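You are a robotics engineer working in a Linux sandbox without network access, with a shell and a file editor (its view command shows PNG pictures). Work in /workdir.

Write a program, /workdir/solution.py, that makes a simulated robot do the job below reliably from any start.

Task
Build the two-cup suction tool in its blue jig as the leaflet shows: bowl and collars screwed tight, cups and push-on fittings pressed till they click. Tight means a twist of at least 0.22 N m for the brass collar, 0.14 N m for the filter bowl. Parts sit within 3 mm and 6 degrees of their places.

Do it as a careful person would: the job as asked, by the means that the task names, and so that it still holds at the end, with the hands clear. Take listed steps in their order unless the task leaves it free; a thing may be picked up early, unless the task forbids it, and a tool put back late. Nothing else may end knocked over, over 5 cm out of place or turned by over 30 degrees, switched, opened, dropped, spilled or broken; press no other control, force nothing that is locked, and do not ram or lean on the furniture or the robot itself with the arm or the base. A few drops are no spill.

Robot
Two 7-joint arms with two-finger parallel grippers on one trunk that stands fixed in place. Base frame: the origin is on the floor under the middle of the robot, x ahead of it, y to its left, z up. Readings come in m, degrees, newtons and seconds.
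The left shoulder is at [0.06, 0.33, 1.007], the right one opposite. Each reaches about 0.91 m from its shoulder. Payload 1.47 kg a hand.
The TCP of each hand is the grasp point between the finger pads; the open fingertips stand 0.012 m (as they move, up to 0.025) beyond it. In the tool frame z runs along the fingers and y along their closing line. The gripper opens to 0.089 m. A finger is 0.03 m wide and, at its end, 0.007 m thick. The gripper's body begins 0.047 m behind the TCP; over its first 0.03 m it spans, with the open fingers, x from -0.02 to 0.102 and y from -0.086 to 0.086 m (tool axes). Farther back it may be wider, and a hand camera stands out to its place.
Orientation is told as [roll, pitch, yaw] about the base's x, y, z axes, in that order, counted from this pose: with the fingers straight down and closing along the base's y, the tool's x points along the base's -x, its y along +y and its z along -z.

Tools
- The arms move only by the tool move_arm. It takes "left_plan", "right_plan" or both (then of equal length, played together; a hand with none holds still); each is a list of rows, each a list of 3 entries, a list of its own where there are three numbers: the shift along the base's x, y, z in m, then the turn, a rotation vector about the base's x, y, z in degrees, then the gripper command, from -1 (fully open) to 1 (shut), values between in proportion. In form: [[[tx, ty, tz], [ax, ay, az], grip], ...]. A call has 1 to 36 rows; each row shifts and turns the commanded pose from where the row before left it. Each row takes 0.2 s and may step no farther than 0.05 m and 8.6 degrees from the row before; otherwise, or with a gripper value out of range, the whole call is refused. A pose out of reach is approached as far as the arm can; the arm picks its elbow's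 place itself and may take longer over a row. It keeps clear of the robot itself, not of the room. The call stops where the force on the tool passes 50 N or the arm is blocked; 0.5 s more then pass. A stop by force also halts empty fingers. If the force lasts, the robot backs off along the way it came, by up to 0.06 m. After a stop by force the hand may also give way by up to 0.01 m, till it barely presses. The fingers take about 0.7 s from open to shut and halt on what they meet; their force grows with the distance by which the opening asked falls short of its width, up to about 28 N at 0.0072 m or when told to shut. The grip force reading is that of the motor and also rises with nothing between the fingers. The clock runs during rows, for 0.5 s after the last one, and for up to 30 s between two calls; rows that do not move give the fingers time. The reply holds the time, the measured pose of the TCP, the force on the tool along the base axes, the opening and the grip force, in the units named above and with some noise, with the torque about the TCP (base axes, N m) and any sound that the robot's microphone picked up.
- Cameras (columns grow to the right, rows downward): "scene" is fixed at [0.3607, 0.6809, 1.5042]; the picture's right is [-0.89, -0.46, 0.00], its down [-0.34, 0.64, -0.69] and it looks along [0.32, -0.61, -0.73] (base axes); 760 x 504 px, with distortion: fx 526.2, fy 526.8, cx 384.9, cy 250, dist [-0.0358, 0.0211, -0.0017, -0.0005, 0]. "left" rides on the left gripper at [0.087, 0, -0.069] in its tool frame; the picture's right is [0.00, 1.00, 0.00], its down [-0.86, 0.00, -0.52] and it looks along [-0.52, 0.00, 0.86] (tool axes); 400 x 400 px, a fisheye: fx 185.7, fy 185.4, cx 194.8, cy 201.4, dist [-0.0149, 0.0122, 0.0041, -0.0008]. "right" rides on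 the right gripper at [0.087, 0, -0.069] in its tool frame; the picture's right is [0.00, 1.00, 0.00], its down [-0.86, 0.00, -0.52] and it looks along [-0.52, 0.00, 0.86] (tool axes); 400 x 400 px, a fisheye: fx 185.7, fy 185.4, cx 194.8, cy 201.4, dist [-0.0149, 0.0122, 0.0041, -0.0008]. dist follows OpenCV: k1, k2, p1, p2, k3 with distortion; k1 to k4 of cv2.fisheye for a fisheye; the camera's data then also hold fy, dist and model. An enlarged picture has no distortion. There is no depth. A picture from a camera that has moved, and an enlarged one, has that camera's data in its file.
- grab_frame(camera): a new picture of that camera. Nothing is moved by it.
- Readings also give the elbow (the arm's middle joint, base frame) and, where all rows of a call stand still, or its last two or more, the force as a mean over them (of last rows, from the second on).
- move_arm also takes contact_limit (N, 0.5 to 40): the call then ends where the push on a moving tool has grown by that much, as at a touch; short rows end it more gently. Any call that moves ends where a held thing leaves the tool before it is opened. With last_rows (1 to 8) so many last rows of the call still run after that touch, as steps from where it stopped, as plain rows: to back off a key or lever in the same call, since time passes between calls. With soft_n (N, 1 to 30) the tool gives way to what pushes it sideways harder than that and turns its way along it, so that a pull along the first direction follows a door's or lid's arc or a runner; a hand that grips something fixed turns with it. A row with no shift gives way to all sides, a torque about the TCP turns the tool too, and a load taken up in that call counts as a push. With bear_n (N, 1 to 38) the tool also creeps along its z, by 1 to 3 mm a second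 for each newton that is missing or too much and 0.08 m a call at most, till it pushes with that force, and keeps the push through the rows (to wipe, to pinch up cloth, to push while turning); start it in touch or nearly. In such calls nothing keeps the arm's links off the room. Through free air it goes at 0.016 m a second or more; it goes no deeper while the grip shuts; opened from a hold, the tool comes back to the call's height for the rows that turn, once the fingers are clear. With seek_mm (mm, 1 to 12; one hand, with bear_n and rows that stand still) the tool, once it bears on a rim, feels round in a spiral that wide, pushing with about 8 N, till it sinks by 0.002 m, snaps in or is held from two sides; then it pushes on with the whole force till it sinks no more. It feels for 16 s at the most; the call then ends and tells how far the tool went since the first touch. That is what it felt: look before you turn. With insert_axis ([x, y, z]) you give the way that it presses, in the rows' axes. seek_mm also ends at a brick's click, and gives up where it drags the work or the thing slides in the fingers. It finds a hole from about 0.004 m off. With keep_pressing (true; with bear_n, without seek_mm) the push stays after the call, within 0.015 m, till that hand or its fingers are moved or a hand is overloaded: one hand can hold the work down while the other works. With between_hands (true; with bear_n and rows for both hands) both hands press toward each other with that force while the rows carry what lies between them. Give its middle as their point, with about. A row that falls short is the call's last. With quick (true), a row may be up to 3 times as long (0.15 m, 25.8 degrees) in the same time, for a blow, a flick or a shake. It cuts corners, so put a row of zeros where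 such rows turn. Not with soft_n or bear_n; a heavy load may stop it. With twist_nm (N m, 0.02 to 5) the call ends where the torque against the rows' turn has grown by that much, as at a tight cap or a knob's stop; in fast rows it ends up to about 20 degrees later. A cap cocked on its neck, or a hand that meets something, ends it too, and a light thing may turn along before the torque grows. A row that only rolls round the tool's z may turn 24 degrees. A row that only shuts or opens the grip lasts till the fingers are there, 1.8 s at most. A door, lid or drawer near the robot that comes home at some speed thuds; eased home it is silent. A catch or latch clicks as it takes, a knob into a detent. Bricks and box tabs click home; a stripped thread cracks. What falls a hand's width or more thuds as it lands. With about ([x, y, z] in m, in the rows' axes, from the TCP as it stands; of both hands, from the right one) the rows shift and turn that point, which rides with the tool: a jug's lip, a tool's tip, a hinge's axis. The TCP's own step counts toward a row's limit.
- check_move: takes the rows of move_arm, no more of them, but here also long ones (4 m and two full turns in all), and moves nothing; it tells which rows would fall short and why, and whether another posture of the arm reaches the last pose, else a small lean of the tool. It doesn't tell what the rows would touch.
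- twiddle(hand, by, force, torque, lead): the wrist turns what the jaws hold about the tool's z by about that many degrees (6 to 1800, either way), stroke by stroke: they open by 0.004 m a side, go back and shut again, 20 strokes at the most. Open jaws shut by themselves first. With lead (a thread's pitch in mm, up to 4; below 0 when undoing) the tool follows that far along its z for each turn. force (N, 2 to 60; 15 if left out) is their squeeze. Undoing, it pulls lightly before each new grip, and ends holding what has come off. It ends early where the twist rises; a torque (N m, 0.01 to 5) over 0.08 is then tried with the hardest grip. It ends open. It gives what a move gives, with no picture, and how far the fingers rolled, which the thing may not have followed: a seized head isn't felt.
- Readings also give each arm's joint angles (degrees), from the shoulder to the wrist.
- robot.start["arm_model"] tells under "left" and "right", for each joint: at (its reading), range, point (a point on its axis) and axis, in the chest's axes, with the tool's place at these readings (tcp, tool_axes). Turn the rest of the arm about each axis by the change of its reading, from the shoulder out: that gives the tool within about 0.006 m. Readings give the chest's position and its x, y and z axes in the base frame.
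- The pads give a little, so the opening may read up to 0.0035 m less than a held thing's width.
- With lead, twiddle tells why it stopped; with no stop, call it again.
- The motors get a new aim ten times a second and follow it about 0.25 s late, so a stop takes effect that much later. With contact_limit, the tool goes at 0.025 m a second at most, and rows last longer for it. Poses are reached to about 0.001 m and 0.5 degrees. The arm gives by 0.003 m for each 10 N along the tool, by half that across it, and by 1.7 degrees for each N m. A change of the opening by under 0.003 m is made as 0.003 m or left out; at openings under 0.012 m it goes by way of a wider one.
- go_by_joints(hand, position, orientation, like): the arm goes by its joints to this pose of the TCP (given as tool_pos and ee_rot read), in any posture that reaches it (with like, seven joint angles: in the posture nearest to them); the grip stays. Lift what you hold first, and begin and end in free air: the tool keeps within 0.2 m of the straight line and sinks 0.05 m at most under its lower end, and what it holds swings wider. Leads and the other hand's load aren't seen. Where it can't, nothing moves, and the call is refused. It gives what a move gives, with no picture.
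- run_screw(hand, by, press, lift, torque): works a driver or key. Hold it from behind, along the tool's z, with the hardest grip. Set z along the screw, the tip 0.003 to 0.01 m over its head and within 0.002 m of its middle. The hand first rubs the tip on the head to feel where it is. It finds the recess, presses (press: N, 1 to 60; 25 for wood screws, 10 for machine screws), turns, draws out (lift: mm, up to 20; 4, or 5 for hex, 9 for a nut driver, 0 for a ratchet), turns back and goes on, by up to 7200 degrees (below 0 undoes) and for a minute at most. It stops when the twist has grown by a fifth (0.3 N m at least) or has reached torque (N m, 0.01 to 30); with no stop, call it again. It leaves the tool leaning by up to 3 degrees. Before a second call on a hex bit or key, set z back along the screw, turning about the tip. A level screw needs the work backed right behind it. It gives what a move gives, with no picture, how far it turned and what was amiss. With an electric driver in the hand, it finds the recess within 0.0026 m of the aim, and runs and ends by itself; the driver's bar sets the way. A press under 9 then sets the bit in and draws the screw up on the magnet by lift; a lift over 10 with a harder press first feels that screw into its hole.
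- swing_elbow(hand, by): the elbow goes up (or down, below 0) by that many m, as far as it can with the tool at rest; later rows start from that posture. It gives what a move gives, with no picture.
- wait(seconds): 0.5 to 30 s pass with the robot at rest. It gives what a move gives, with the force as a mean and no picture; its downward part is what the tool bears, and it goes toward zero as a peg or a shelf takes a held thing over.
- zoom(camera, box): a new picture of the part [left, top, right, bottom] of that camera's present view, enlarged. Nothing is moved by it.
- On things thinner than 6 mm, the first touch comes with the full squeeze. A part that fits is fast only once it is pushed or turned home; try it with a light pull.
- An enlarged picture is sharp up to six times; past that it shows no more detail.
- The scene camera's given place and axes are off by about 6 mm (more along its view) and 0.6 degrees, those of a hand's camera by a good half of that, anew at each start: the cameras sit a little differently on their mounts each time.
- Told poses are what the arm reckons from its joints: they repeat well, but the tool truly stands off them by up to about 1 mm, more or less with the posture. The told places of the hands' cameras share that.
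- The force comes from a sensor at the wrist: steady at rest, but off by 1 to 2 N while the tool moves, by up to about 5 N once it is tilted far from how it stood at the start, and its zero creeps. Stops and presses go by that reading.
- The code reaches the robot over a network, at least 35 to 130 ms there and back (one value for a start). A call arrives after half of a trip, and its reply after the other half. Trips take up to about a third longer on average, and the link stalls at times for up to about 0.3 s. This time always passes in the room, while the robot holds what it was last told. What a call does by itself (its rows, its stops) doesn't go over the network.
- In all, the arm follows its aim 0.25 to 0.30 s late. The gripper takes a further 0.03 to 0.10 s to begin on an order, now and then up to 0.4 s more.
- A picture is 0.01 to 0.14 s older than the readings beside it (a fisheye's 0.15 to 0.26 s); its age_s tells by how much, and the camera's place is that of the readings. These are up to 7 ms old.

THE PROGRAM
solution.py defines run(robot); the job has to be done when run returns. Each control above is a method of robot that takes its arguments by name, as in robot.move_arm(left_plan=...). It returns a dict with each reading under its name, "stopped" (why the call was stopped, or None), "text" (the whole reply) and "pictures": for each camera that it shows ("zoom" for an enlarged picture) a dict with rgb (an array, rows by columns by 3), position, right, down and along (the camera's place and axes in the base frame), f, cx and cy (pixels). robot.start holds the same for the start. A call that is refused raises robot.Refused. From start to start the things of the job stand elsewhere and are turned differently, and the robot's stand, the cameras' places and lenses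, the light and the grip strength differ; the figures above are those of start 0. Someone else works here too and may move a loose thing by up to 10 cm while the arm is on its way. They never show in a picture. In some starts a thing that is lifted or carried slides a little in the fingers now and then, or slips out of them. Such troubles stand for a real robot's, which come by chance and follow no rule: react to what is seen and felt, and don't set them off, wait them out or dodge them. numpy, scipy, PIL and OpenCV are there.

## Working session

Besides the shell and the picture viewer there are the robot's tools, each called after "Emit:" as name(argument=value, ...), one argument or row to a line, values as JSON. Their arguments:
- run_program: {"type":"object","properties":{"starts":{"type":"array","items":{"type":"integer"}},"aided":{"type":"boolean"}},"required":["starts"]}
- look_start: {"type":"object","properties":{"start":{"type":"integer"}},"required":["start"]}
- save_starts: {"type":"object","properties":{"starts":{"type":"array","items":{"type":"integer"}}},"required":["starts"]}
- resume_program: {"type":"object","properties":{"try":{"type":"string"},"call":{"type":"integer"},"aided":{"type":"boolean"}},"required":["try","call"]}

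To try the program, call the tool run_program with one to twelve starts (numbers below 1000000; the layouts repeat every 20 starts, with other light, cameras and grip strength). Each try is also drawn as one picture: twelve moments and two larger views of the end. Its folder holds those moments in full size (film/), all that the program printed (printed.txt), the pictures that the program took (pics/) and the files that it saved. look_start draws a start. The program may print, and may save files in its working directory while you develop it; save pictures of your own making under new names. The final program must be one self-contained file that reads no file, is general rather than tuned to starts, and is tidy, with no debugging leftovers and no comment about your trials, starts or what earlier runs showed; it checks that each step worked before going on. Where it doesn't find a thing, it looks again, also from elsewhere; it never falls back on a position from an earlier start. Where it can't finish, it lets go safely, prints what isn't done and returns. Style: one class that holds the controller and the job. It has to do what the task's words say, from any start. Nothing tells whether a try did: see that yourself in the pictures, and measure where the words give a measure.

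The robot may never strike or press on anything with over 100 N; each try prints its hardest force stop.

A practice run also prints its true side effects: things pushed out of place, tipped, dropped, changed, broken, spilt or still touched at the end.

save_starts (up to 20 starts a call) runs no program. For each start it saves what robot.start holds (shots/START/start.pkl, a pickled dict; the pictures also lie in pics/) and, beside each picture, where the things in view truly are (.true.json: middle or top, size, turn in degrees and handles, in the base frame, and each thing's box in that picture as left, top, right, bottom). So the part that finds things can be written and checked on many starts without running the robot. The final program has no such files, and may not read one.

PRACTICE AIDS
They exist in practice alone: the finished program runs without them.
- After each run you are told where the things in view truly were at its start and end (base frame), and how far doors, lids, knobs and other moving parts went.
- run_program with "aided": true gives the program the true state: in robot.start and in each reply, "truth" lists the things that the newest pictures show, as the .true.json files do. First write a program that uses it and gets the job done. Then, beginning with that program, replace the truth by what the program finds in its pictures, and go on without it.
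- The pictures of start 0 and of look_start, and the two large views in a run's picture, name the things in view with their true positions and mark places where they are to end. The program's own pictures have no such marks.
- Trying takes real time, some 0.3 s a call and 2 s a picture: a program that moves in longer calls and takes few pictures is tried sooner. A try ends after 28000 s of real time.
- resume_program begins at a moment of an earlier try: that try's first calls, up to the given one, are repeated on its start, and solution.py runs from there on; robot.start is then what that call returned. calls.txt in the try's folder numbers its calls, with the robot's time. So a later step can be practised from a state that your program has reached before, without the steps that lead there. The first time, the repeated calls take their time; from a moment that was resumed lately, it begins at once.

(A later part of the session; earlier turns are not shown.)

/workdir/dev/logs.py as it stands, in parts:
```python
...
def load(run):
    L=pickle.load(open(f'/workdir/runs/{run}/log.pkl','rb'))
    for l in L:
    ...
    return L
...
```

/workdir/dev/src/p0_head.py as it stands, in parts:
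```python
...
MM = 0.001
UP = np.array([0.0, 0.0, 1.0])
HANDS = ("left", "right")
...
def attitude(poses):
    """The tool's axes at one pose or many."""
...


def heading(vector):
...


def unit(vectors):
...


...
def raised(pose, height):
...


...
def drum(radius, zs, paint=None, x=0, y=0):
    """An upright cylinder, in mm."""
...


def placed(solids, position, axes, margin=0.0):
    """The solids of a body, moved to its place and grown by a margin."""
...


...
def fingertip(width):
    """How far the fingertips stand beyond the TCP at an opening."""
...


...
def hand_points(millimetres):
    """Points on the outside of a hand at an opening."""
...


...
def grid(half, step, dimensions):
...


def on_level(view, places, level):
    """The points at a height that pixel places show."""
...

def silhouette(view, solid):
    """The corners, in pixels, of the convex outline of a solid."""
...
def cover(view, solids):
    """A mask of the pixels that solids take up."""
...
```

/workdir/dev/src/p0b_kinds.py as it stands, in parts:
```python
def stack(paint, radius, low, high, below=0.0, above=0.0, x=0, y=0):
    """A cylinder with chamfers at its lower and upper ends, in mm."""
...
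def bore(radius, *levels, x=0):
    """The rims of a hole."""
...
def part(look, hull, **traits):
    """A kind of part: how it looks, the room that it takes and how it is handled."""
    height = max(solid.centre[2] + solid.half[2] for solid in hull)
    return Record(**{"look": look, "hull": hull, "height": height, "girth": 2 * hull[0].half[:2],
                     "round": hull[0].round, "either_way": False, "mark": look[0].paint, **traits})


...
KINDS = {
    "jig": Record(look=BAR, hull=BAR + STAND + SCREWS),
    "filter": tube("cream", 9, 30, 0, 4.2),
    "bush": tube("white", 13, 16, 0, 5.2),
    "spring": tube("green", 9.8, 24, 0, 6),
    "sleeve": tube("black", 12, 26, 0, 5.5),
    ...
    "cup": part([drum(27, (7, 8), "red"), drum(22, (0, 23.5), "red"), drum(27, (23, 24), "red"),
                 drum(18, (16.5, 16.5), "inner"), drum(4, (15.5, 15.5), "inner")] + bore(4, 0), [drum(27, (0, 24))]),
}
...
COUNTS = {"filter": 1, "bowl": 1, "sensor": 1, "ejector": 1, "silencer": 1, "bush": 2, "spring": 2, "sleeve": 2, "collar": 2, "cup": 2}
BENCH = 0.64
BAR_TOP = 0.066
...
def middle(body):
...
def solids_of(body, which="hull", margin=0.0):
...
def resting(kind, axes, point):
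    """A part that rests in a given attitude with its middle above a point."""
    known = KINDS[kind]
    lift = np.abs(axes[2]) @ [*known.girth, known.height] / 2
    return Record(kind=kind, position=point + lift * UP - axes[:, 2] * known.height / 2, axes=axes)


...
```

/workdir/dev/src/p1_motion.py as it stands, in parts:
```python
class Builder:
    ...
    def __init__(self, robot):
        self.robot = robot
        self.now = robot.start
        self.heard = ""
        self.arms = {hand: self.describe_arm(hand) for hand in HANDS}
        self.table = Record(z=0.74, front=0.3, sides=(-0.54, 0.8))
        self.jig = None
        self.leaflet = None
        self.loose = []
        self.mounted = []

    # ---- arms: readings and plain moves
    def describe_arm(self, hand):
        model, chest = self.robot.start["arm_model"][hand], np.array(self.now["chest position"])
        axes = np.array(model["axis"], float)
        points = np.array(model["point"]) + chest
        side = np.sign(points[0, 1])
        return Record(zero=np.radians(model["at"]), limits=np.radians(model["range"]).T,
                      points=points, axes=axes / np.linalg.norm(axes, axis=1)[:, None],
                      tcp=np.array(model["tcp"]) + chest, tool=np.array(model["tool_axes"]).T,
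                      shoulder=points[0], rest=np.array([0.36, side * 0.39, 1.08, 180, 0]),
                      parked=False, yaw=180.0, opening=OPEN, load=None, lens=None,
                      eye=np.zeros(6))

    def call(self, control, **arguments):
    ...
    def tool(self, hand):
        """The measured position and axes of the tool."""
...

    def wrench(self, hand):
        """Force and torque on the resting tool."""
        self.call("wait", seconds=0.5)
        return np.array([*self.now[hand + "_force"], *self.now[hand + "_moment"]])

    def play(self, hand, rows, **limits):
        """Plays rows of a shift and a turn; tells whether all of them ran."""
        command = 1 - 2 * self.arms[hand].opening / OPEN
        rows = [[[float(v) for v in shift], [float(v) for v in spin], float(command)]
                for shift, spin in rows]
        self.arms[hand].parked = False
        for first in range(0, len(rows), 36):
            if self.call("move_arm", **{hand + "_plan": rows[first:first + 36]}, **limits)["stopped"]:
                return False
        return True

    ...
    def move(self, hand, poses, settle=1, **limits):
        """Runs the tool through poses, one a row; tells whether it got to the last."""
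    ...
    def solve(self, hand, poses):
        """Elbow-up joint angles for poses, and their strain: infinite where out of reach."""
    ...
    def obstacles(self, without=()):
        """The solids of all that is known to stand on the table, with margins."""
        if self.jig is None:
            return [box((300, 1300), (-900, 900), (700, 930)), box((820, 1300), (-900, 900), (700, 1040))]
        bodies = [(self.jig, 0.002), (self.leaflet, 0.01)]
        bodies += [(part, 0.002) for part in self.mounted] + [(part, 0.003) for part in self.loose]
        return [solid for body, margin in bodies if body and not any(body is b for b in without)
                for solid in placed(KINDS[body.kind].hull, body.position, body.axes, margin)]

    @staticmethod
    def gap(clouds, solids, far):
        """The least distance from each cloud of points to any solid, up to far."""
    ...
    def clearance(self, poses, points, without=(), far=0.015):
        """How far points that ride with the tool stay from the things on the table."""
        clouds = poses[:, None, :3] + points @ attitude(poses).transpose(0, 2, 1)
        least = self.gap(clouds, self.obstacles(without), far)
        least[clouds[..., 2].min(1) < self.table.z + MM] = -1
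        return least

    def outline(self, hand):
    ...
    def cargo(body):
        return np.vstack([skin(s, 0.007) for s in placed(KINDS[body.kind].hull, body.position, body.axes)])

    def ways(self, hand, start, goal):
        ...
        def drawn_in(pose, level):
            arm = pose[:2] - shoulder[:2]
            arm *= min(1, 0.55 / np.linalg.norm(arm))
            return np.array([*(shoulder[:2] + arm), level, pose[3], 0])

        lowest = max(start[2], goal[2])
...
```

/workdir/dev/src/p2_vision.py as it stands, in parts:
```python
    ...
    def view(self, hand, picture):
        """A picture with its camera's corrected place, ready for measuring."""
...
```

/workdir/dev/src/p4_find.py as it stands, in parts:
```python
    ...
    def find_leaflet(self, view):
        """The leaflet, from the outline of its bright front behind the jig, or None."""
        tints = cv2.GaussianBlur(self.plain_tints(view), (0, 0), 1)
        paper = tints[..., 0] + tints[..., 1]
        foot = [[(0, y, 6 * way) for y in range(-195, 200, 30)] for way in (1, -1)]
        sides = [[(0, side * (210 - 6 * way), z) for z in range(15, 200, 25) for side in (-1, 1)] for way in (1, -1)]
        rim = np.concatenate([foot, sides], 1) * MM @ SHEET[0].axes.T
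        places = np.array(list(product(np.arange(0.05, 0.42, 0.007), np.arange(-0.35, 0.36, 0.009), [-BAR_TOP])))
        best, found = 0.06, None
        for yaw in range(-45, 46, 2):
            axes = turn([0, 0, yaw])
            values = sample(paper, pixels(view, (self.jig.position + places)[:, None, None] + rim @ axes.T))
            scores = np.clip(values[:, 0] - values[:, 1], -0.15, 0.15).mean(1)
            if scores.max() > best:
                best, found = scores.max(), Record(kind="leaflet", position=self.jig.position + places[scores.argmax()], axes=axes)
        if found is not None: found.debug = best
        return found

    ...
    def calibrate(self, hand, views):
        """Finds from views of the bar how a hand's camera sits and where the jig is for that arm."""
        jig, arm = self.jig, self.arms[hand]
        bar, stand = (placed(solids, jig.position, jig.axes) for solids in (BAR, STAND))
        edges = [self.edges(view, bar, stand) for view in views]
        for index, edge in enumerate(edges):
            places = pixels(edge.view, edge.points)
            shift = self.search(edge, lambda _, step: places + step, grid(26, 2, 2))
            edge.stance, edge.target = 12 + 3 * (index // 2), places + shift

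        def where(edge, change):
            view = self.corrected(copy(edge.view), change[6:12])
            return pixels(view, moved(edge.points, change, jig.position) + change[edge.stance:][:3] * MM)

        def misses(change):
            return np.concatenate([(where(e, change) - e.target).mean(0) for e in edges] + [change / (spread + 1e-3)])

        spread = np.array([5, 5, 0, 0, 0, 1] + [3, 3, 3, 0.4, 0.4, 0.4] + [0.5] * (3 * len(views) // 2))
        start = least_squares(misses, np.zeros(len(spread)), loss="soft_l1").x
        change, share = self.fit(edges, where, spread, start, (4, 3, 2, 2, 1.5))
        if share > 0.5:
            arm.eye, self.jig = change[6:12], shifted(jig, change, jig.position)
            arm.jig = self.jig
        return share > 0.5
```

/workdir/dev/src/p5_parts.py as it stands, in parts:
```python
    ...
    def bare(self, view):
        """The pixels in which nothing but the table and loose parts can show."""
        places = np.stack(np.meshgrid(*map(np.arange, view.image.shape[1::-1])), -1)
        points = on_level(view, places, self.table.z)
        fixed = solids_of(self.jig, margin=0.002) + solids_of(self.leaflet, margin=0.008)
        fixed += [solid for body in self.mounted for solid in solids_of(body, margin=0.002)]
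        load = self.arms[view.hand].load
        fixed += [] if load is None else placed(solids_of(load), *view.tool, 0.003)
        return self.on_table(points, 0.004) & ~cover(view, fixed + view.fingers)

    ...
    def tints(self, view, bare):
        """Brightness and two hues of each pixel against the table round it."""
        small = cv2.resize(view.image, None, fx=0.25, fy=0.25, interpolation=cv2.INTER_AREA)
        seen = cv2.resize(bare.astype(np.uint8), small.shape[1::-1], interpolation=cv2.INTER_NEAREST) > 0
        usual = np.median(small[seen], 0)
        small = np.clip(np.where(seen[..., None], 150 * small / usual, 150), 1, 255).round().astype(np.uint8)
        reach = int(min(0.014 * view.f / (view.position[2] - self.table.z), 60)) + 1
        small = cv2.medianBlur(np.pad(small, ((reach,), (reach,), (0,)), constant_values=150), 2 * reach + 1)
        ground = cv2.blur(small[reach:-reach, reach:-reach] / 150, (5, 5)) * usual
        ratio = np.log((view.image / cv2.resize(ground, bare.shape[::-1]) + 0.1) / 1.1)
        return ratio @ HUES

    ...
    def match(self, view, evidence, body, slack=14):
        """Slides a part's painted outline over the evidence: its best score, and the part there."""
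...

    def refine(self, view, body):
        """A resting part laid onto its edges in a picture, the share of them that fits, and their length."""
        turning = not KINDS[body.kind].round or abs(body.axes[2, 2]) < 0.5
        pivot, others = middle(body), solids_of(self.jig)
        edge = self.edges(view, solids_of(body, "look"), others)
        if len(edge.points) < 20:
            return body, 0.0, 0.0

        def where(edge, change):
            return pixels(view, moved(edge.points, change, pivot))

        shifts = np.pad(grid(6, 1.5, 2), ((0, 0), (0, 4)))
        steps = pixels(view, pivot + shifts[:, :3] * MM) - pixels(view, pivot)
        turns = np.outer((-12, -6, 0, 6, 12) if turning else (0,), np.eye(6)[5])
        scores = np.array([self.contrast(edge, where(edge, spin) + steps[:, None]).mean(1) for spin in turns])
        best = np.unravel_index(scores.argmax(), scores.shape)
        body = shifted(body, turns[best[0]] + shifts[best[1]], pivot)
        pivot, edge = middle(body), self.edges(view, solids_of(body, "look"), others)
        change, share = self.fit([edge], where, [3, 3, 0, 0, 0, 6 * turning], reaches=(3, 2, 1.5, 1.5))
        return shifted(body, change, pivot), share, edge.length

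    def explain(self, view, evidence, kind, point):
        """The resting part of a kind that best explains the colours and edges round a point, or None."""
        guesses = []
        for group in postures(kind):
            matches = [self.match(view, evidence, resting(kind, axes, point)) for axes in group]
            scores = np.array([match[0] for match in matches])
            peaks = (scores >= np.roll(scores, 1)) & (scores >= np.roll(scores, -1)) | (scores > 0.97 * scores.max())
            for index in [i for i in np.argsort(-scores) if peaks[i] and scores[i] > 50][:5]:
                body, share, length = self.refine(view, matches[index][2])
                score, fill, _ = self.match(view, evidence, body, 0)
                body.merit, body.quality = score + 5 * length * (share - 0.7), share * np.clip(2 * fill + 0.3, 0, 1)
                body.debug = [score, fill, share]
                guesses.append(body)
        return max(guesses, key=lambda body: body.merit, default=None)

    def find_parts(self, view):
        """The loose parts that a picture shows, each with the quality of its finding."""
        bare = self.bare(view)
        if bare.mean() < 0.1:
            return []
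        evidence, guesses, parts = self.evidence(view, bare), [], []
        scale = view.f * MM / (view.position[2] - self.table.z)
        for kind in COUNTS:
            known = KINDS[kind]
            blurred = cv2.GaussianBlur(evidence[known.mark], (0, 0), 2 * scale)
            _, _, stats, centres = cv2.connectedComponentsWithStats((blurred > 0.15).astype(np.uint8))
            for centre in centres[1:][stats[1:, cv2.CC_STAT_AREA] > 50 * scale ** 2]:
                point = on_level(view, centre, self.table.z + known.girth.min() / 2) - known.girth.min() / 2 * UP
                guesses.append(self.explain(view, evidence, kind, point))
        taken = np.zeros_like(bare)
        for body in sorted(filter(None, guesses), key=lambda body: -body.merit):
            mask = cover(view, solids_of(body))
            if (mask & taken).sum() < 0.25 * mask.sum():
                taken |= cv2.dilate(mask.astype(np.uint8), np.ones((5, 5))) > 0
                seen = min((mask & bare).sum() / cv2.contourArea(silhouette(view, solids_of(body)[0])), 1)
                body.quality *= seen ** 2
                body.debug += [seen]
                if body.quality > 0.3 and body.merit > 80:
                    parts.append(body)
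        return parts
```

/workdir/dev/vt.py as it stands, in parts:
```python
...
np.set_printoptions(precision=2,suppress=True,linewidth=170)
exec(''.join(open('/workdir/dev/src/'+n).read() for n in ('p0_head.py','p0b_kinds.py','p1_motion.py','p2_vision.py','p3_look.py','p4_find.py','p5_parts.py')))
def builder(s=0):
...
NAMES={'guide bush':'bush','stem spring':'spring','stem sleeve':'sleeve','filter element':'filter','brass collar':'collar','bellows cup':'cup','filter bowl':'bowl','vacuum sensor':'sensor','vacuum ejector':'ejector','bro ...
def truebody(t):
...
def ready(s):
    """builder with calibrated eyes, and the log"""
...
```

View /workdir/dev/m.png

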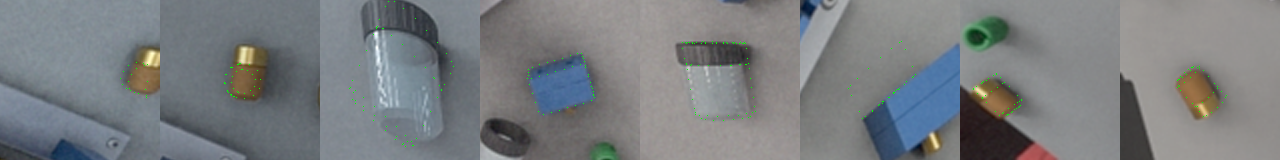

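```bash
cd /workdir/dev; wc -l e*.py; cat e6.py e7.py | cut -c1-220 | head -90; tail -n 25 ../runs/009_start0/printed.txt | cut -c1-200
```

```text
   17 e1.py
   12 e10.py
   19 e2.py
   29 e3.py
   33 e4.py
   10 e5.py
   24 e6.py
   47 e7.py
   15 e8.py
   28 e9.py
  234 total
def run(robot):
    b=B(robot); h='left'
    b.call('wait',seconds=0.5) ; b.g={'left':-0.4,'right':-1}
    def tr():
        t=near(b,'brass collar',np.array([0.68,0.215])); print('     ',t['centre'],t['yaw'],t['tilt'])
    for k in range(4):
        b.go(h,[0.68,0.2153,0.8995],ypose(150)); b.go(h,[0.68,0.2153,0.8995],ypose(270)); b.call('wait',seconds=0.5); brief(b,h,'ready')
        b.grip(h,0); brief(b,h,'shut')
        stop=False
        for i in range(8):
            b.call('move_arm',left_plan=[[[0,0,-0.0015*7.5/360],[0,0,-7.5],1]]*4,twist_nm=0.12); brief(b,h,'turn')
            if b.last['stopped']: stop=True; break
        tr()
        if stop:
            for i in range(6):
                b.call('move_arm',left_plan=[[[0,0,0],[0,0,-2],1]]); brief(b,h,'  more')
                if abs(b.last['left_moment'][2])>0.35: break
            tr(); break
        b.grip(h,0.054)
    b.grip(h,0.06); b.go(h,[0.68,0.215,0.97]); tr()
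    for row in ([[0,0,0],[0,0,20],-0.3],[[0,0,-0.0001],[0,0,-20],-0.3],[[0.0002,0,0],[0.05,0,20],-0.3]):
        try: b.call('move_arm',left_plan=[row]*3); brief(b,h,'roll')
        except robot.Refused as e: print('refused',row,e)
    b.save()
def run(robot):
    b=B(robot); h='left'
    b.go('right',[0.35,-0.4,1.05],ypose(0))
    b.call('go_by_joints',hand=h,position=[0.55,0.35,0.95],orientation=[0,0,90],like=[0,0,0,90,0,90,-90]); b.show(h)
    def tr(name,P):
        t=near(b,name,np.array(P)); print('     ',name,t['centre'],t['yaw'],t['tilt']); return t
    def standup(name,P,w,L,s,spot,dz=0.0):
        t=tr(name,P); yaw=t['yaw']%360; a=np.array([np.cos(np.radians(yaw)),np.sin(np.radians(yaw)),0]); c=np.array(t['centre']); bot=c-a*L/2
        R=ypose(yaw,45); corner=np.r_[(bot+a*s)[:2],0.7415]; p=corner-R@np.array([-0.0155,0,tip(w)])
        b.go(h,[p[0],p[1],0.93],ypose(yaw)); b.grip(h,w+0.016); b.go(h,p+[0,0,0.06],R); b.go(h,p,R,step=0.015); b.grip(h,0); brief(b,h,'tilt grip')
        p,R=b.pose(h); loc=R.T@(bot-p)
        b.go(h,p+[0,0,0.12],R); b.zoomat(h,b.pose(h)[0]+R@loc,0.045,name)
        R2=ypose(40,-45); p2=np.r_[spot,0.74]-R2@loc
        b.go(h,p+[0,0,0.12],ypose(yaw,0)); b.go(h,p2+[0,0,0.12],ypose(40,0)); b.go(h,p2+[0,0,0.03],R2); b.go(h,p2+[0,0,0.003],R2,step=0.015); b.go(h,p2-[0,0,0.003],R2,step=0.002,contact_limit=3); brief(b,h,'set down'); p
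        b.grip(h,w+0.016); b.go(h,p2+[0,0,0.08],R2); return tr(name,spot)
    def pick(name,P,dia,tipz,yaw=90):
        t=near(b,name,np.array(P)); c=t['centre']
        b.go(h,[c[0],c[1],0.85],ypose(yaw)); b.grip(h,min(0.089,dia+0.016))
        b.go(h,[c[0],c[1],0.74+tipz+tip(dia)],ypose(yaw),step=0.02); b.grip(h,0); brief(b,h,'grip '+name)
        off=b.pose(h)[0][2]-0.74
        b.go(h,[c[0],c[1],0.93],ypose(yaw)); b.zoomat(h,b.pose(h)[0]-[0,0,0.025],0.04,name)
        return off
    def press(name,xy,ztop,zseat,off,yaw=90):
        b.go(h,[xy[0],xy[1],0.93],ypose(yaw)); b.go(h,[xy[0],xy[1],ztop+off+0.003],ypose(yaw),step=0.02); b.call('wait',seconds=0.5); brief(b,h,'above')
        b.go(h,[xy[0],xy[1],zseat+off-0.003],ypose(yaw),step=0.003,contact_limit=4); brief(b,h,'touch'); print('   bottom z',b.pose(h)[0][2]-off); tr(name,xy)
        for f in (10,20,30,38):
            b.call('move_arm',left_plan=STILL(1,6),bear_n=f); brief(b,h,f'bear {f}'); print('   bottom z',b.pose(h)[0][2]-off); tr(name,xy)
            if 'click' in b.last['text']: break
    def release(name,dia):
        b.grip(h,dia+0.012); p=b.pose(h)[0]; b.go(h,[p[0],p[1],0.95]); tr(name,p)
    t=standup('vacuum sensor',[0.552,0.385],0.024,0.036,0.026,[0.5,0.42])
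    off=pick('vacuum sensor',t['centre'],0.024,0.014)
    press('vacuum sensor',[0.68,0.09],0.817,0.806,off); release('vacuum sensor',0.024)
    # ejector: turn it on the table first
    t=tr('vacuum ejector',[0.52,0]); y=t['yaw']; a=np.array([np.cos(np.radians(y)),np.sin(np.radians(y)),0]); c=np.array(t['centre'])-a*0.0045
    b.go(h,[c[0],c[1],0.93],ypose(y)); b.grip(h,0.056); b.go(h,[c[0],c[1],0.744+tip(0.038)],ypose(y),step=0.03); b.grip(h,0); brief(b,h,'ej')
    b.go(h,[c[0],c[1],0.85]); b.go(h,[0.52,0.42,0.85],ypose(200)); b.go(h,[0.52,0.42,0.7445+tip(0.038)],ypose(200),step=0.02); b.grip(h,0.056); b.go(h,[0.52,0.42,0.85])
    t=standup('vacuum ejector',[0.52,0.42],0.038,0.035,0.0245,[0.5,0.42])
    print(t)
    off=pick('vacuum ejector',t['centre'],0.038,0.008,yaw=40)
    press('vacuum ejector',[0.68,0.03],0.817,0.806,off); release('vacuum ejector',0.038)
    b.zoomat(h,[0.68,0.03,0.83],0.05,'ej')
    # bowl
    t=standup('filter bowl',[0.584,-0.12],0.032,0.044,0.03,[0.5,0.42])
    off=pick('filter bowl',t['centre'],0.032,0.028)
    b.go(h,[0.68,0.15,0.95],ypose(130)); b.go(h,[0.68,0.15,0.83+off],ypose(130),step=0.02); b.go(h,[0.68,0.15,0.80+off],ypose(130),step=0.004,contact_limit=4); brief(b,h,'touch'); print('   bottom z',b.pose(h)[0][2]-off)
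    b.save()
turn t 274.1 p [0.6804, 0.2157, 0.9001] r [-0.1, 0.1, -119.8] F [-0.4, 0.6, 0.2] M [-0.04, 0.0, 0.01] w 0.0416 27.3 stop None | []
turn t 275.9 p [0.6804, 0.2159, 0.9] r [0.0, 0.1, -149.7] F [-0.8, 0.9, -0.2] M [-0.28, -0.09, 0.02] w 0.0416 27.9 stop None | []
turn t 277.9 p [0.6797, 0.2163, 0.8996] r [-0.1, -0.1, 179.9] F [-2.4, 2.1, 0.0] M [-0.16, 0.07, 0.03] w 0.0416 27.8 stop None | []
turn t 279.3 p [0.6797, 0.2162, 0.8995] r [-0.1, 0.0, 150.0] F [-2.3, 2.3, 0.2] M [-0.14, 0.13, -0.02] w 0.0416 28.0 stop None | []
turn t 280.8 p [0.6799, 0.2159, 0.8994] r [-0.1, -0.2, 120.1] F [-3.3, 2.2, 0.0] M [-0.1, 0.25, 0.04] w 0.0416 27.3 stop None | []
turn t 282.2 p [0.6804, 0.2161, 0.8992] r [0.1, 0.0, 90.0] F [-2.1, 2.4, 0.0] M [-0.01, 0.03, 0.02] w 0.0416 27.2 stop None | []
turn t 283.7 p [0.6804, 0.2161, 0.899] r [-0.1, 0.0, 60.1] F [-0.2, 0.9, -0.1] M [0.06, 0.03, 0.02] w 0.0416 27.8 stop None | []
turn t 285.5 p [0.6806, 0.2159, 0.8989] r [-0.2, 0.1, 30.2] F [0.3, 0.0, -0.1] M [-0.1, 0.0, 0.0] w 0.0416 28.0 stop None | []
      [0.68, 0.215, 0.878] 83.0 0
ready t 295.1 p [0.6802, 0.2153, 0.9003] r [-0.2, -0.2, -90.3] F [0.2, 0.3, -0.4] M [-0.04, 0.01, 0.0] w 0.0539 0.0 stop None | []
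shut t 296.7 p [0.6805, 0.2154, 0.9004] r [-0.3, -0.2, -90.3] F [-2.2, -0.6, 0.2] M [-0.04, 0.08, 0.01] w 0.0416 27.7 stop None | []
turn t 298.1 p [0.6804, 0.2153, 0.9003] r [-0.4, -0.2, -120.1] F [-2.5, -0.7, 0.2] M [-0.02, 0.1, 0.01] w 0.0416 27.9 stop None | []
turn t 299.6 p [0.6803, 0.2154, 0.9002] r [-0.3, -0.2, -150.1] F [-1.2, -0.3, -0.1] M [-0.06, 0.0, 0.02] w 0.0416 27.6 stop None | []
turn t 301.4 p [0.6803, 0.2156, 0.9] r [-0.1, -0.4, 179.6] F [-2.1, -0.5, 0.0] M [0.02, 0.13, -0.03] w 0.0416 27.9 stop None | []
turn t 303.1 p [0.6798, 0.2158, 0.8999] r [0.0, -0.1, 151.8] F [-0.4, 0.1, -0.1] M [-0.12, 0.07, -0.15] w 0.0416 28.2 stop stopped in row 4 (left hand): the torque grew by the amount asked; the comman
      [0.68, 0.215, 0.878] -35.0 0
  more t 304.0 p [0.6798, 0.2158, 0.8999] r [0.0, -0.1, 150.4] F [-0.1, -0.3, -0.2] M [0.0, 0.03, 0.21] w 0.0416 27.7 stop None | []
  more t 304.9 p [0.6798, 0.2158, 0.8999] r [0.0, -0.1, 148.5] F [0.1, -0.3, 0.0] M [0.03, 0.02, 0.26] w 0.0416 27.6 stop None | []
  more t 305.7 p [0.6798, 0.2159, 0.8999] r [0.0, -0.1, 146.4] F [0.4, -0.1, -0.1] M [0.06, 0.01, 0.31] w 0.0416 27.7 stop None | []
  more t 306.6 p [0.6798, 0.2159, 0.8999] r [0.0, -0.1, 144.6] F [0.2, 0.2, -0.2] M [-0.05, 0.06, 0.36] w 0.0416 27.7 stop None | []
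      [0.68, 0.215, 0.878] -42.0 0
      [0.68, 0.215, 0.878] -42.0 0
roll t 310.1 p [0.6802, 0.2148, 0.97] r [0.0, -0.1, -156.1] F [0.1, 0.2, -0.2] M [-0.02, 0.01, 0.0] w 0.0567 0.0 stop None | []
roll t 311.6 p [0.6803, 0.215, 0.9692] r [0.0, -0.1, 143.6] F [0.1, 0.4, -0.1] M [-0.05, 0.02, -0.01] w 0.0567 0.1 stop None | []
roll t 312.8 p [0.6812, 0.2154, 0.97] r [-0.1, -0.2, -156.0] F [0.4, 0.4, -0.2] M [-0.04, 0.05, 0.0] w 0.0567 0.1 stop None | []
```

```bash
cd /workdir/dev; python3 - <<'EOF'
p='/workdir/dev/src/p0b_kinds.py'; s=open(p).read()
s=s.replace('''BENCH = 0.64''','''

def step(kind, along, entry, rest, seat, tips=None, twist=None):
    """A part's place along the bar, and the heights of its foot: at the pin's tip, let down, and home.

    A push fit is pressed with the fingertips so far apart; a thread is tightened to a twist in N m.
    """
    return Record(kind=kind, along=along * MM, entry=entry * MM, rest=rest * MM, seat=seat * MM,
                  tips=None if tips is None else tips * MM, twist=twist, foot=None, done=False)


def leaflet_steps():
    """The leaflet's steps in their order, each with the places that it fills."""
    steps = [[step("filter", 60, 23, 9, 9)], [step("bowl", 60, 39, 7, 1.5, twist=0.21)],
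             [step("sensor", 0, 10.5, 1.2, 0, tips=0)], [step("ejector", -60, 10.3, 1.2, 0, tips=13)],
             [step("silencer", -60, 35, 27.2, 26, tips=0)]]
    stems = [("bush", 0, 0, {}), ("spring", 16, 16, {}), ("sleeve", 40, 40, {}),
             ("collar", 75.2, 66, {"twist": 0.32}), ("cup", 79.2, 78, {"tips": 44})]
    return steps + [[step(kind, y, 91, rest, seat, **how) for y in (125, -125)] for kind, rest, seat, how in stems]


PITCH = 0.0015
HOVER = 0.07
PAD = 0.0155
BENCH = 0.64''')
s=s.replace('''"either_way": False, "mark": look[0].paint,''','''"either_way": False, "mark": look[0].paint, "squeeze": 0.01,''')
s=s.replace('''bore(4, 0), [drum(27, (0, 24))]),''','''bore(4, 0), [drum(27, (0, 24))], squeeze=0.006),''')
s+='''

def lift_of(kind, normal):
    """The height of a resting part's middle, when a direction in its own axes points up."""
    known = KINDS[kind]
    return np.abs(normal) @ [*known.girth, known.height] / 2


def upright(body):
    return body.axes[2, 2] > 0.9 or (KINDS[body.kind].either_way and body.axes[2, 2] < -0.9)


def in_hand(body, position, axes):
    """A body in the axes of a tool whose fingers have centred it."""
    held = Record(kind=body.kind, position=(body.position - position) @ axes, axes=axes.T @ body.axes)
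    held.position[1] -= middle(held)[1]
    return held


def in_room(held, position, axes):
    return Record(kind=held.kind, position=position + axes @ held.position, axes=axes @ held.axes)


def setting(held, normal, points, yaws):
    """The poses at which a held part rests on points, a direction in its own axes pointing up."""
    up = held.axes @ normal
    poses = np.zeros((len(yaws), 5))
    poses[:, 3], poses[:, 4] = yaws, np.degrees(np.arctan2(up[0], -up[2]))
    poses[:, :3] = points + lift_of(held.kind, normal) * UP - attitude(poses) @ middle(held)
    return poses


def pinch(body, yaw, tilt, tipping=False):
    """How the hand takes a resting part from a side: to carry it as it is, or to tip it over.

    The pads reach as far over the part as keeps them off its support, before and after.
    """
    block = solids_of(body)[0]
    pose, side = np.array([0, 0, 0, yaw, tilt], float), np.sign(tilt) or 1
    ahead, across, _ = attitude(pose * (1, 1, 1, 1, 0)).T
    standing = block.round and abs(body.axes[2, 2]) > 0.5
    length, width = (2 * (block.half[0] if standing else np.abs(way @ block.axes) @ block.half) for way in (ahead, across))
    height = 2 * np.abs(block.axes[2]) @ block.half
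    sine, cosine, tip = abs(np.sin(np.radians(tilt))), np.cos(np.radians(tilt)), fingertip(width)
    if tipping:
        forward, low = length / 2 - max(0.0025, length - 0.036) - PAD * cosine, max(0.0015, height - 0.034)
    else:
        forward = PAD * (cosine - 1 + abs(tilt) / 45)
        low = max(0.002, height - 0.02) if standing or not block.round else 0.002
    pose[:3] = block.centre + side * (forward - tip * sine) * ahead + (low - height / 2 + PAD * sine + tip * cosine) * UP
    return Record(pose=pose, width=width, tipping=tipping, held=in_hand(body, pose[:3], attitude(pose)),
                  normal=(-side * ahead if tipping else UP) @ body.axes)
'''
s=s.replace('''    known = KINDS[kind]
    lift = np.abs(axes[2]) @ [*known.girth, known.height] / 2
    return Record(kind=kind, position=point + lift * UP - axes[:, 2] * known.height / 2, axes=axes)''','''    position = point + lift_of(kind, axes[2]) * UP - axes[:, 2] * KINDS[kind].height / 2
    return Record(kind=kind, position=position, axes=axes, weight=0.0)''')
open(p,'w').write(s)

p='/workdir/dev/src/p1_motion.py'; s=open(p).read()
s=s.replace('''        self.mounted = []
''','''        self.steps = leaflet_steps()
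''')
s=s.replace("load=None, lens=None,\n                      eye=np.zeros(6))","load=None, lens=None,\n                      eye=np.zeros(6), tare=np.zeros((2, 3)))")
i=s.index("    def wrench("); j=s.index("    def play(")
s=s[:i]+'''    def tare(self, hand):
        """Takes what the wrist of the resting hand reads as nothing."""
        self.arms[hand].tare = np.zeros((2, 3))
        self.arms[hand].tare = self.felt(hand, 0.5) @ self.tool(hand)[1]

    def felt(self, hand, seconds=0.0):
        """Force and torque on the tool, after a wait."""
        if seconds:
            self.call("wait", seconds=seconds)
        return np.array([self.now[hand + "_force"], self.now[hand + "_moment"]]) - self.arms[hand].tare @ self.tool(hand)[1].T

'''+s[j:]
s=s.replace('''        bodies += [(part, 0.002) for part in self.mounted] + [(part, 0.003) for part in self.loose]
        return [solid for body, margin in bodies if body and not any(body is b for b in without)
                for solid in placed(KINDS[body.kind].hull, body.position, body.axes, margin)]
''','''        bodies += [(part, 0.0015) for part in self.mounted(without)] + [(part, 0.002) for part in self.loose]
        return [solid for body, margin in bodies if body and not any(body is other for other in without)
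                for solid in solids_of(body, margin=margin)]

    def on_bar(self, site, foot):
        """The part of a site with its foot at a height above the bar."""
        return Record(kind=site.kind, position=self.jig.position + self.jig.axes @ (0, site.along, foot), axes=self.jig.axes)

    def mounted(self, without=()):
        return [self.on_bar(site, site.foot) for sites in self.steps for site in sites
                if site.foot is not None and not any(site is other for other in without)]
''')
s=s.replace("bodies = [(self.jig, 0.002), (self.leaflet, 0.01)]","bodies = [(self.jig, 0.0015), (self.leaflet, 0.01)]")
s=s.replace('''        least = self.gap(clouds, self.obstacles(without), far)
        least[clouds[..., 2].min(1) < self.table.z + MM] = -1
        return least
''','''        return np.minimum(self.gap(clouds, self.obstacles(without), far), clouds[..., 2].min(1) - self.table.z)
''')
s=s.replace('''for s in placed(KINDS[body.kind].hull, body.position, body.axes)])''','''for s in solids_of(body)])''')
s=s.replace('''            arm *= min(1, 0.55 / np.linalg.norm(arm))
            return np.array([*(shoulder[:2] + arm), level, pose[3], 0])
''','''            x, y = shoulder[:2] + arm * min(1, 0.55 / np.linalg.norm(arm))
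            return np.array([max(x, self.table.front + 0.1) if self.arms[hand].load else x, y, level, pose[3], 0])
''')
open(p,'w').write(s)

p='/workdir/dev/src/p4_find.py'; s=open(p).read()
s=s.replace("            arm.jig = self.jig\n","").replace("        if found is not None: found.debug = best\n","")
open(p,'w').write(s)

p='/workdir/dev/src/p5_parts.py'; s=open(p).read()
s=s.replace("for body in self.mounted for","for body in self.mounted() for")
s=s.replace('''    def refine(self, view, body):
        """A resting part laid onto its edges in a picture, the share of them that fits, and their length."""''','''    def refine(self, view, body, slack):
        """A resting part laid onto its edges in a picture, the share of them that fits, and their length."""''')
s=s.replace("grid(6, 1.5, 2)","grid(slack, 1.5, 2)")
s=s.replace('''            for index in [i for i in np.argsort(-scores) if peaks[i] and scores[i] > 50][:5]:
                body, share, length = self.refine(view, matches[index][2])''','''            for index, slack in product([i for i in np.argsort(-scores) if peaks[i] and scores[i] > 50][:4], (1.5, 6)):
                body, share, length = self.refine(view, matches[index][2], slack)''')
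i=s.index("    def find_parts")
s=s[:i]+'''    def find_parts(self, view, bare, evidence):
        """The loose parts that a picture shows, each with a weight: how well it shows them."""
        guesses, parts = [], []
        for kind in COUNTS:
            known = KINDS[kind]
            blurred = cv2.GaussianBlur(evidence[known.mark], (0, 0), 2 * view.scale)
            _, _, stats, centres = cv2.connectedComponentsWithStats((blurred > 0.15).astype(np.uint8))
            for centre in centres[1:][stats[1:, cv2.CC_STAT_AREA] > 50 * view.scale ** 2]:
                point = on_level(view, centre, self.table.z + known.girth.min() / 2) - known.girth.min() / 2 * UP
                guesses.append(self.explain(view, evidence, kind, point))
        taken = np.zeros_like(bare)
        for body in sorted(filter(None, guesses), key=lambda body: -body.merit):
            mask = cover(view, solids_of(body))
            if (mask & taken).sum() < 0.25 * mask.sum():
                taken |= cv2.dilate(mask.astype(np.uint8), np.ones((5, 5))) > 0
                body.quality *= self.in_sight(view, bare, body) ** 2
                sight = view.position - middle(body)
                body.weight = body.quality ** 2 * unit(sight)[2] * min(view.f * MM / np.linalg.norm(sight), 2)
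                if body.quality > 0.3 and body.merit > 80:
                    parts.append(body)
        return parts

    @staticmethod
    def in_sight(view, bare, body):
        """The share of a part's outline that lies on the bare table in a picture."""
        block = solids_of(body)[0]
        return min((cover(view, [block]) & bare).sum() / cv2.contourArea(silhouette(view, block)), 1)

    def take_in(self, view):
        """Brings the list of loose parts up to date with a picture."""
        bare = self.bare(view)
        if bare.mean() < 0.08:
            return
        far = on_level(view, np.argwhere(bare).mean(0)[::-1], self.table.z) - view.position
        view.scale = view.f * MM / (far @ view.axes[:, 2])
        evidence = self.evidence(view, bare)
        found, kept = self.find_parts(view, bare, evidence), []
        for old in self.loose:
            same = [new for new in found if np.linalg.norm(middle(new) - middle(old)) < 0.017]
            if same:
                found = [new for new in found if new is not same[0]]
                if same[0].weight > 0.8 * old.weight:
                    vars(old).update(vars(same[0]))
            elif self.in_sight(view, bare, old) > 0.6 and self.match(view, evidence, old, 3)[1] < 0.05:
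                continue
            kept.append(old)
        self.loose = kept + found
'''
s=s.replace("min(0.014 * view.f / (view.position[2] - self.table.z), 60)","min(14 * view.scale, 60)")
open(p,'w').write(s)
p='/workdir/dev/vt.py'; s=open(p).read()
s=s.replace("'p5_parts.py')))","'p5_parts.py','p6_plan.py')))")
open(p,'w').write(s)
EOF
cat > src/p6_plan.py <<'EOF'

    # ---- planning: which hand takes a part, how, and where to

    def yaws(self, hand, point, first=0.0, spacing=15.0):
        """The yaws of a series that a wrist can take at a point."""
        least = heading(point - self.arms[hand].shoulder) + 15
        return np.arange(least + (first - least) % spacing, least + 330, spacing)

    def strain(self, hand, poses):
        """How hard it is for an arm to come down to poses."""
        low, high = self.solve(hand, np.vstack([poses, raised(poses, HOVER + 0.02)]))[1].reshape(2, -1)
        return np.maximum(low, high)

    def crowding(self, pose, width, without=(), heights=(0, 0.012, 0.025, 0.04, 0.055, HOVER)):
        """How tight it is for a hand to come down to a pose: infinite where it would touch something."""
        points = hand_points(round(width / MM))
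        poses = pose + np.outer(heights, np.eye(5)[2])
        pads, rest = (self.clearance(poses, points[which], without).min() for which in (points[:, 2] > -0.02, points[:, 2] <= -0.02))
        if pads < 0.0002 or rest < 0.003:
            return np.inf
        return max(1 - pads / 0.006, 0) ** 2 + 3 * max(1 - rest / 0.012, 0) ** 2

    @staticmethod
    def cheapest(options, extra, most=60):
        """The option that costs least with an extra that is slow to reckon, or None."""
        best = None
        for option in sorted((o for o in options if np.isfinite(o.cost)), key=lambda o: o.cost)[:most]:
            if best and option.cost >= best.cost:
                break
            option.cost += extra(option)
            if option.cost < (best.cost if best else np.inf):
                best = option
        return best

    def approach(self, grasp, part):
        """Chooses how far the fingers open for a grasp, and tells how tight that is."""
        for spare, cost in ((0.016, 0), (0.009, 1.5)):
            grasp.opening = grasp.width + spare
            cost += self.crowding(grasp.pose, grasp.opening, [part])
            if np.isfinite(cost):
                break
        return cost

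    def grasps(self, hand, part, tipping):
        """The best grasp of a part for each tilt and, unless it stands on a round end, each side."""
        known, found = KINDS[part.kind], []
        standing = known.round and abs(part.axes[2, 2]) > 0.5
        level = [axis for axis in range(3 if known.round and not tipping else 2) if abs(part.axes[2, axis]) < 0.5]
        for axis, tilt in product(level[:1] if standing else level, TIPPING_TILTS if tipping else TILTS):
            yaws = self.yaws(hand, part.position, heading(part.axes[:, axis]) + 90, 15 if standing else 180)
            options = [pinch(part, yaw, tilt, tipping) for yaw in yaws]
            if tipping and not upright(part) and abs(part.axes[2, 2]) < 0.5:
                options = [o for o in options if o.normal[2] > 0.9 or (known.either_way and o.normal[2] < -0.9)]
            for option in options:
                option.hand, option.part = hand, part
                option.cost = (max(-tilt, 0) / 45) ** 2 + (0 if tipping else (tilt / 35) ** 2) + 2 * (axis == 2)
            found.append(options)
        every = [option for options in found for option in options]
        if every:
            for option, strain in zip(every, self.strain(hand, np.array([option.pose for option in every]))):
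                option.cost += strain
        return list(filter(None, (self.cheapest(options, lambda o: self.approach(o, part)) for options in found)))

    def site_poses(self, hand, site, grasp, spacing=15.0):
        """The poses at which a held part is let down on its site."""
        point, first = self.on_bar(site, site.rest).position, 0.0
        if not KINDS[site.kind].round:
            first, spacing = heading(self.jig.axes[:, 0]) + 90 * (abs(grasp.held.axes[1, 0]) > 0.5), 180
        return setting(grasp.held, grasp.normal, point, self.yaws(hand, point, first, spacing))

    def letting_go(self, option, site, width):
        """Chooses how far above its site a part is let go, and tells what that costs."""
        slides = site.tips is None and site.twist is None and site.entry - site.rest > 0.03
        costs = {}
        for drop in (0, 0.002, 0.008, 0.015, 0.022, 0.03) if slides else (0,):
            heights = np.arange(drop, max(site.entry - site.rest + 0.03, HOVER), 0.012)
            costs[drop] = 60 * drop + max(self.crowding(option.pose, width + spare, [site], heights) for spare in (0, 0.012))
            if costs[drop] < 60 * drop + 1:
                break
        option.drop = min(costs, key=costs.get)
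        return costs[option.drop]

    def direct_move(self, part, site):
        """The best way to take an upright part straight to its site, or None."""
        def place(grasp):
            poses = self.site_poses(grasp.hand, site, grasp)
            options = [Record(pose=pose, cost=strain + abs(pose[3] - grasp.pose[3]) / 400)
                       for pose, strain in zip(poses, self.strain(grasp.hand, poses))]
            grasp.goal = self.cheapest(options, lambda option: self.letting_go(option, site, grasp.width))
            return grasp.goal.cost if grasp.goal else np.inf

        return self.cheapest([g for hand in HANDS for g in self.grasps(hand, part, False)], place)

    def spots(self, part):
        """Free points on the table before and beside the jig, with what each costs."""
        x, y = np.meshgrid(np.arange(self.table.front + 0.055, self.jig.position[0] + 0.06, 0.015),
                           self.jig.position[1] + np.arange(-0.42, 0.42, 0.015))
        points = np.stack([x.ravel(), y.ravel(), np.full(x.size, self.table.z)], 1)
        room = self.gap(points[:, None] + 0.004 * UP, self.obstacles([part]), 0.075)
        costs = 4 * (1 - room / 0.075) ** 2 + 8 * points[:, 1] ** 2 + 4 * np.maximum(points[:, 0] - 0.6, 0)
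        costs[room < KINDS[part.kind].girth.max() / 2 + 0.016] = np.inf
        chosen = []
        while np.isfinite(costs).any() and len(chosen) < 16:
            chosen.append((points[costs.argmin()], costs.min()))
            costs[np.linalg.norm(points - chosen[-1][0], axis=1) < 0.045] = np.inf
        return chosen

    def outlook(self, part, instead, site):
        """What it would cost to get on with a part that rested elsewhere."""
        loose, self.loose = self.loose, [part] + [other for other in self.loose if other is not instead]
        if upright(part):
            costs = [move.cost for move in filter(None, [self.direct_move(part, site)])]
        else:
            later = 5 if abs(part.axes[2, 2]) < 0.5 else 15
            costs = [later + grasp.cost for hand in HANDS for grasp in self.grasps(hand, part, True)]
        self.loose = loose
        return min(costs, default=40)

    def staging_move(self, grasps, site):
        """The best way to put a part down on the table, so that it can be got on with, or None."""
        options, outlooks = [], {}
        spots = self.spots(grasps[0].part) if grasps else []
        for grasp in sorted(grasps, key=lambda grasp: grasp.cost)[:5]:
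            trials = [(index, yaw) for index, (point, _) in enumerate(spots) for yaw in self.yaws(grasp.hand, point, spacing=20)]
            if not trials:
                continue
            indices, yaws = map(np.array, zip(*trials))
            poses = setting(grasp.held, grasp.normal, np.array([spots[i][0] for i in indices]), yaws)
            for index, pose, strain in zip(indices, poses, self.strain(grasp.hand, poses)):
                result = in_room(grasp.held, pose[:3], attitude(pose))
                facing = 0 if KINDS[result.kind].either_way else 1 + result.axes[0, 2]
                cost = grasp.cost + spots[index][1] + strain + facing + abs(pose[3] - grasp.pose[3]) / 400
                options.append(Record(grasp=grasp, pose=pose, result=result, index=index, cost=cost))

        def extra(option):
            grasp, result = option.grasp, option.result
            cost = self.crowding(option.pose, grasp.width + 0.014, [grasp.part])
            plain = KINDS[result.kind].round and abs(result.axes[2, 2]) > 0.5
            key = (option.index, *np.round(result.axes[2]), 0 if plain else round(option.pose[3]))
            if np.isfinite(cost) and key not in outlooks:
                outlooks[key] = self.outlook(result, grasp.part, site) if len(outlooks) < 8 else np.inf
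            return cost + outlooks.get(key, np.inf)

        best = self.cheapest(options, extra, 400)
        if best:
            best.grasp.goal, best.grasp.cost = best, best.cost
        return best and best.grasp

    def next_move(self, part, site):
        """The next transfer that brings a part nearer to its site, or None."""
        if upright(part):
            best = self.direct_move(part, site)
        else:
            best = self.staging_move([g for hand in HANDS for g in self.grasps(hand, part, True)], site)
        if best and best.cost < (6 if upright(part) else 11):
            return best
        other = self.staging_move([g for hand in HANDS for g in self.grasps(hand, part, False)], site)
        return other if other and (not best or other.cost < best.cost - 1) else best

    def stroke(self, site):
        """The hand and the row of poses with which a threaded part is turned farthest, or None."""
        part, options = self.on_bar(site, site.rest), []
        for hand, tilt in product(HANDS, TILTS):
            grasp = pinch(part, 0, tilt)
            poses = self.site_poses(hand, site, grasp, 10)[::-1]
            strain = self.strain(hand, poses)
            options.append(Record(hand=hand, grasp=grasp, poses=poses, strain=strain,
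                                  cost=20 / max((strain < 3).sum(), 1e-9) + abs(tilt) / 30))

        def shortening(option):
            heights = (site.seat - site.rest, 0, 0.02)
            free = [strain < 3 and self.crowding(pose, option.grasp.width + 0.01, [site], heights) < 2
                    for pose, strain in zip(option.poses, option.strain)]
            ends = np.flatnonzero(np.diff([False, *free, False])).reshape(-1, 2)
            first, last = max(ends, key=lambda end: end[1] - end[0], default=(0, 0))
            option.poses = option.poses[first:last]
            return 20 / (last - first) - 20 / len(np.flatnonzero(option.strain < 3)) if last - first > 3 else np.inf

        return self.cheapest(options, shortening)

    def push(self, site):
        """The hand and the pose with which the fingertips bear on a part's top, or None."""
        part, options = self.on_bar(site, site.rest), []
        block = solids_of(part)[0]
        for hand in HANDS:
            poses = np.array([(0, 0, 0, yaw, tilt) for yaw in self.yaws(hand, part.position) for tilt in TILTS], float)
            edge = np.outer(-np.sign(poses[:, 4]), (PAD, 0, 0)) + (0, 0, fingertip(site.tips))
            poses[:, :3] = block.centre + block.half[2] * UP - (attitude(poses) @ edge[..., None])[..., 0]
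            options += [Record(hand=hand, pose=pose, cost=strain + (pose[4] / 20) ** 2 + 0.5 * self.arms[hand].parked
                               + abs(pose[3] - self.pose(hand)[3]) / 400) for pose, strain in zip(poses, self.strain(hand, poses))]
        return self.cheapest(options, lambda option: self.crowding(option.pose, site.tips, [site]), 150)
EOF
python3 - <<'EOF'
p='/workdir/dev/src/p0b_kinds.py'; s=open(p).read()
s=s.replace("PITCH = 0.0015\n","TILTS = (0, 10, 20, 30, 40, -15, -30)\nTIPPING_TILTS = (45, 55, 60, -45, -35, -30)\nPITCH = 0.0015\n")
open(p,'w').write(s)
EOF
cat > t11.py <<'EOF'
from vt import *
leaf=pickle.load(open('leaf.pkl','rb'))
for s in map(int,sys.argv[1:]):
    b,L=ready(s); b.leaflet,b.table.front=leaf[s]; b.table.sides=(b.jig.position[1]-0.66,1)
    b.loose=list({(x['name'],tuple(x['centre'])):truebody(x) for l in L for x in l['truth'] if x['name'] in NAMES}.values())
    print('== start',s,b.jig.position)
    for sites in b.steps:
        for site in sites:
            P=sorted([p for p in b.loose if p.kind==site.kind],key=lambda p:-p.position[1]); part=P[0]; out=site.kind.ljust(8)
            for k in range(4):
                t=time.time(); m=b.next_move(part,site)
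                if m is None: out+=' NONE'; break
                out+=f' | {m.hand[0]} {m.pose[:2].round(2)} {m.pose[3]:.0f}/{m.pose[4]:.0f} > {m.goal.pose[:2].round(2)} {m.goal.pose[3]:.0f}/{m.goal.pose[4]:.0f} c{m.cost:.1f} {time.time()-t:.0f}s'
                b.loose=[p for p in b.loose if p is not part]
                if hasattr(m.goal,'result'): part=m.goal.result; b.loose.append(part)
                else: out+=f' d{m.goal.drop*1000:.0f}'; break
            site.foot=site.rest
            if site.twist: o=b.stroke(site); out+=' || NOSTROKE' if not o else f' || {o.hand[0]} {o.poses[0,3]:.0f}..{o.poses[-1,3]:.0f}/{o.poses[0,4]:.0f}'
            if site.tips is not None: o=b.push(site); out+=' || NOPUSH' if not o else f' || {o.hand[0]} {o.pose[3]:.0f}/{o.pose[4]:.0f} c{o.cost:.1f}'
            site.foot=site.seat; print(out)
EOF
export OMP_NUM_THREADS=1; (python3 t11.py 0 > o0.txt 2>&1 &) ; python3 t11.py 2; cat o0.txt
```

```text
== start 2 [0.78 0.14 0.81]
filter   | l [0.61 0.27] 168/20 > [0.78 0.2 ] 195/20 c0.5 0s d0
bowl     NONE || l 240..170/40
sensor   | l [0.68 0.14] 234/55 > [0.6  0.02] 240/-35 c2.6 2s | l [0.59 0.01] 150/20 > [0.78 0.14] 165/20 c0.4 0s d0 || l 165/20 c1.6
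ejector  NONE || l 165/20 c2.1
silencer | l [0.67 0.1 ] 101/45 > [ 0.58 -0.01] 60/-45 c3.5 2s | l [0.58 0.01] 150/30 > [0.78 0.08] 150/30 c0.9 0s d0 || l 150/30 c2.6
bush     | l [0.64 0.45] 198/20 > [0.78 0.27] 195/20 c2.5 2s d22
bush     | r [ 0.56 -0.15] 201/40 > [0.78 0.01] 210/40 c2.4 1s d0
spring   | l [0.55 0.32] 182/20 > [0.78 0.27] 180/20 c2.1 2s d2
spring   | l [0.57 0.16] 160/40 > [0.78 0.02] 165/40 c2.4 1s d0
sleeve   | l [0.72 0.43] 186/20 > [0.78 0.27] 180/20 c0.5 0s d0
sleeve   | r [ 0.81 -0.06] 238/40 > [0.78 0.01] 210/40 c1.9 0s d0
collar   | l [0.67 0.25] 169/20 > [0.78 0.27] 165/20 c0.4 0s d0 || l 240..110/30
collar   | l [0.62 0.11] 154/30 > [0.78 0.02] 150/30 c1.1 1s d0 || l 200..110/40
cup      | l [0.64 0.37] 180/20 > [0.78 0.27] 180/20 c0.3 0s d0 || l 165/20 c1.6
cup      | l [ 0.65 -0.09] 140/30 > [0.78 0.02] 150/30 c1.1 0s d0 || l 150/30 c3.3
```

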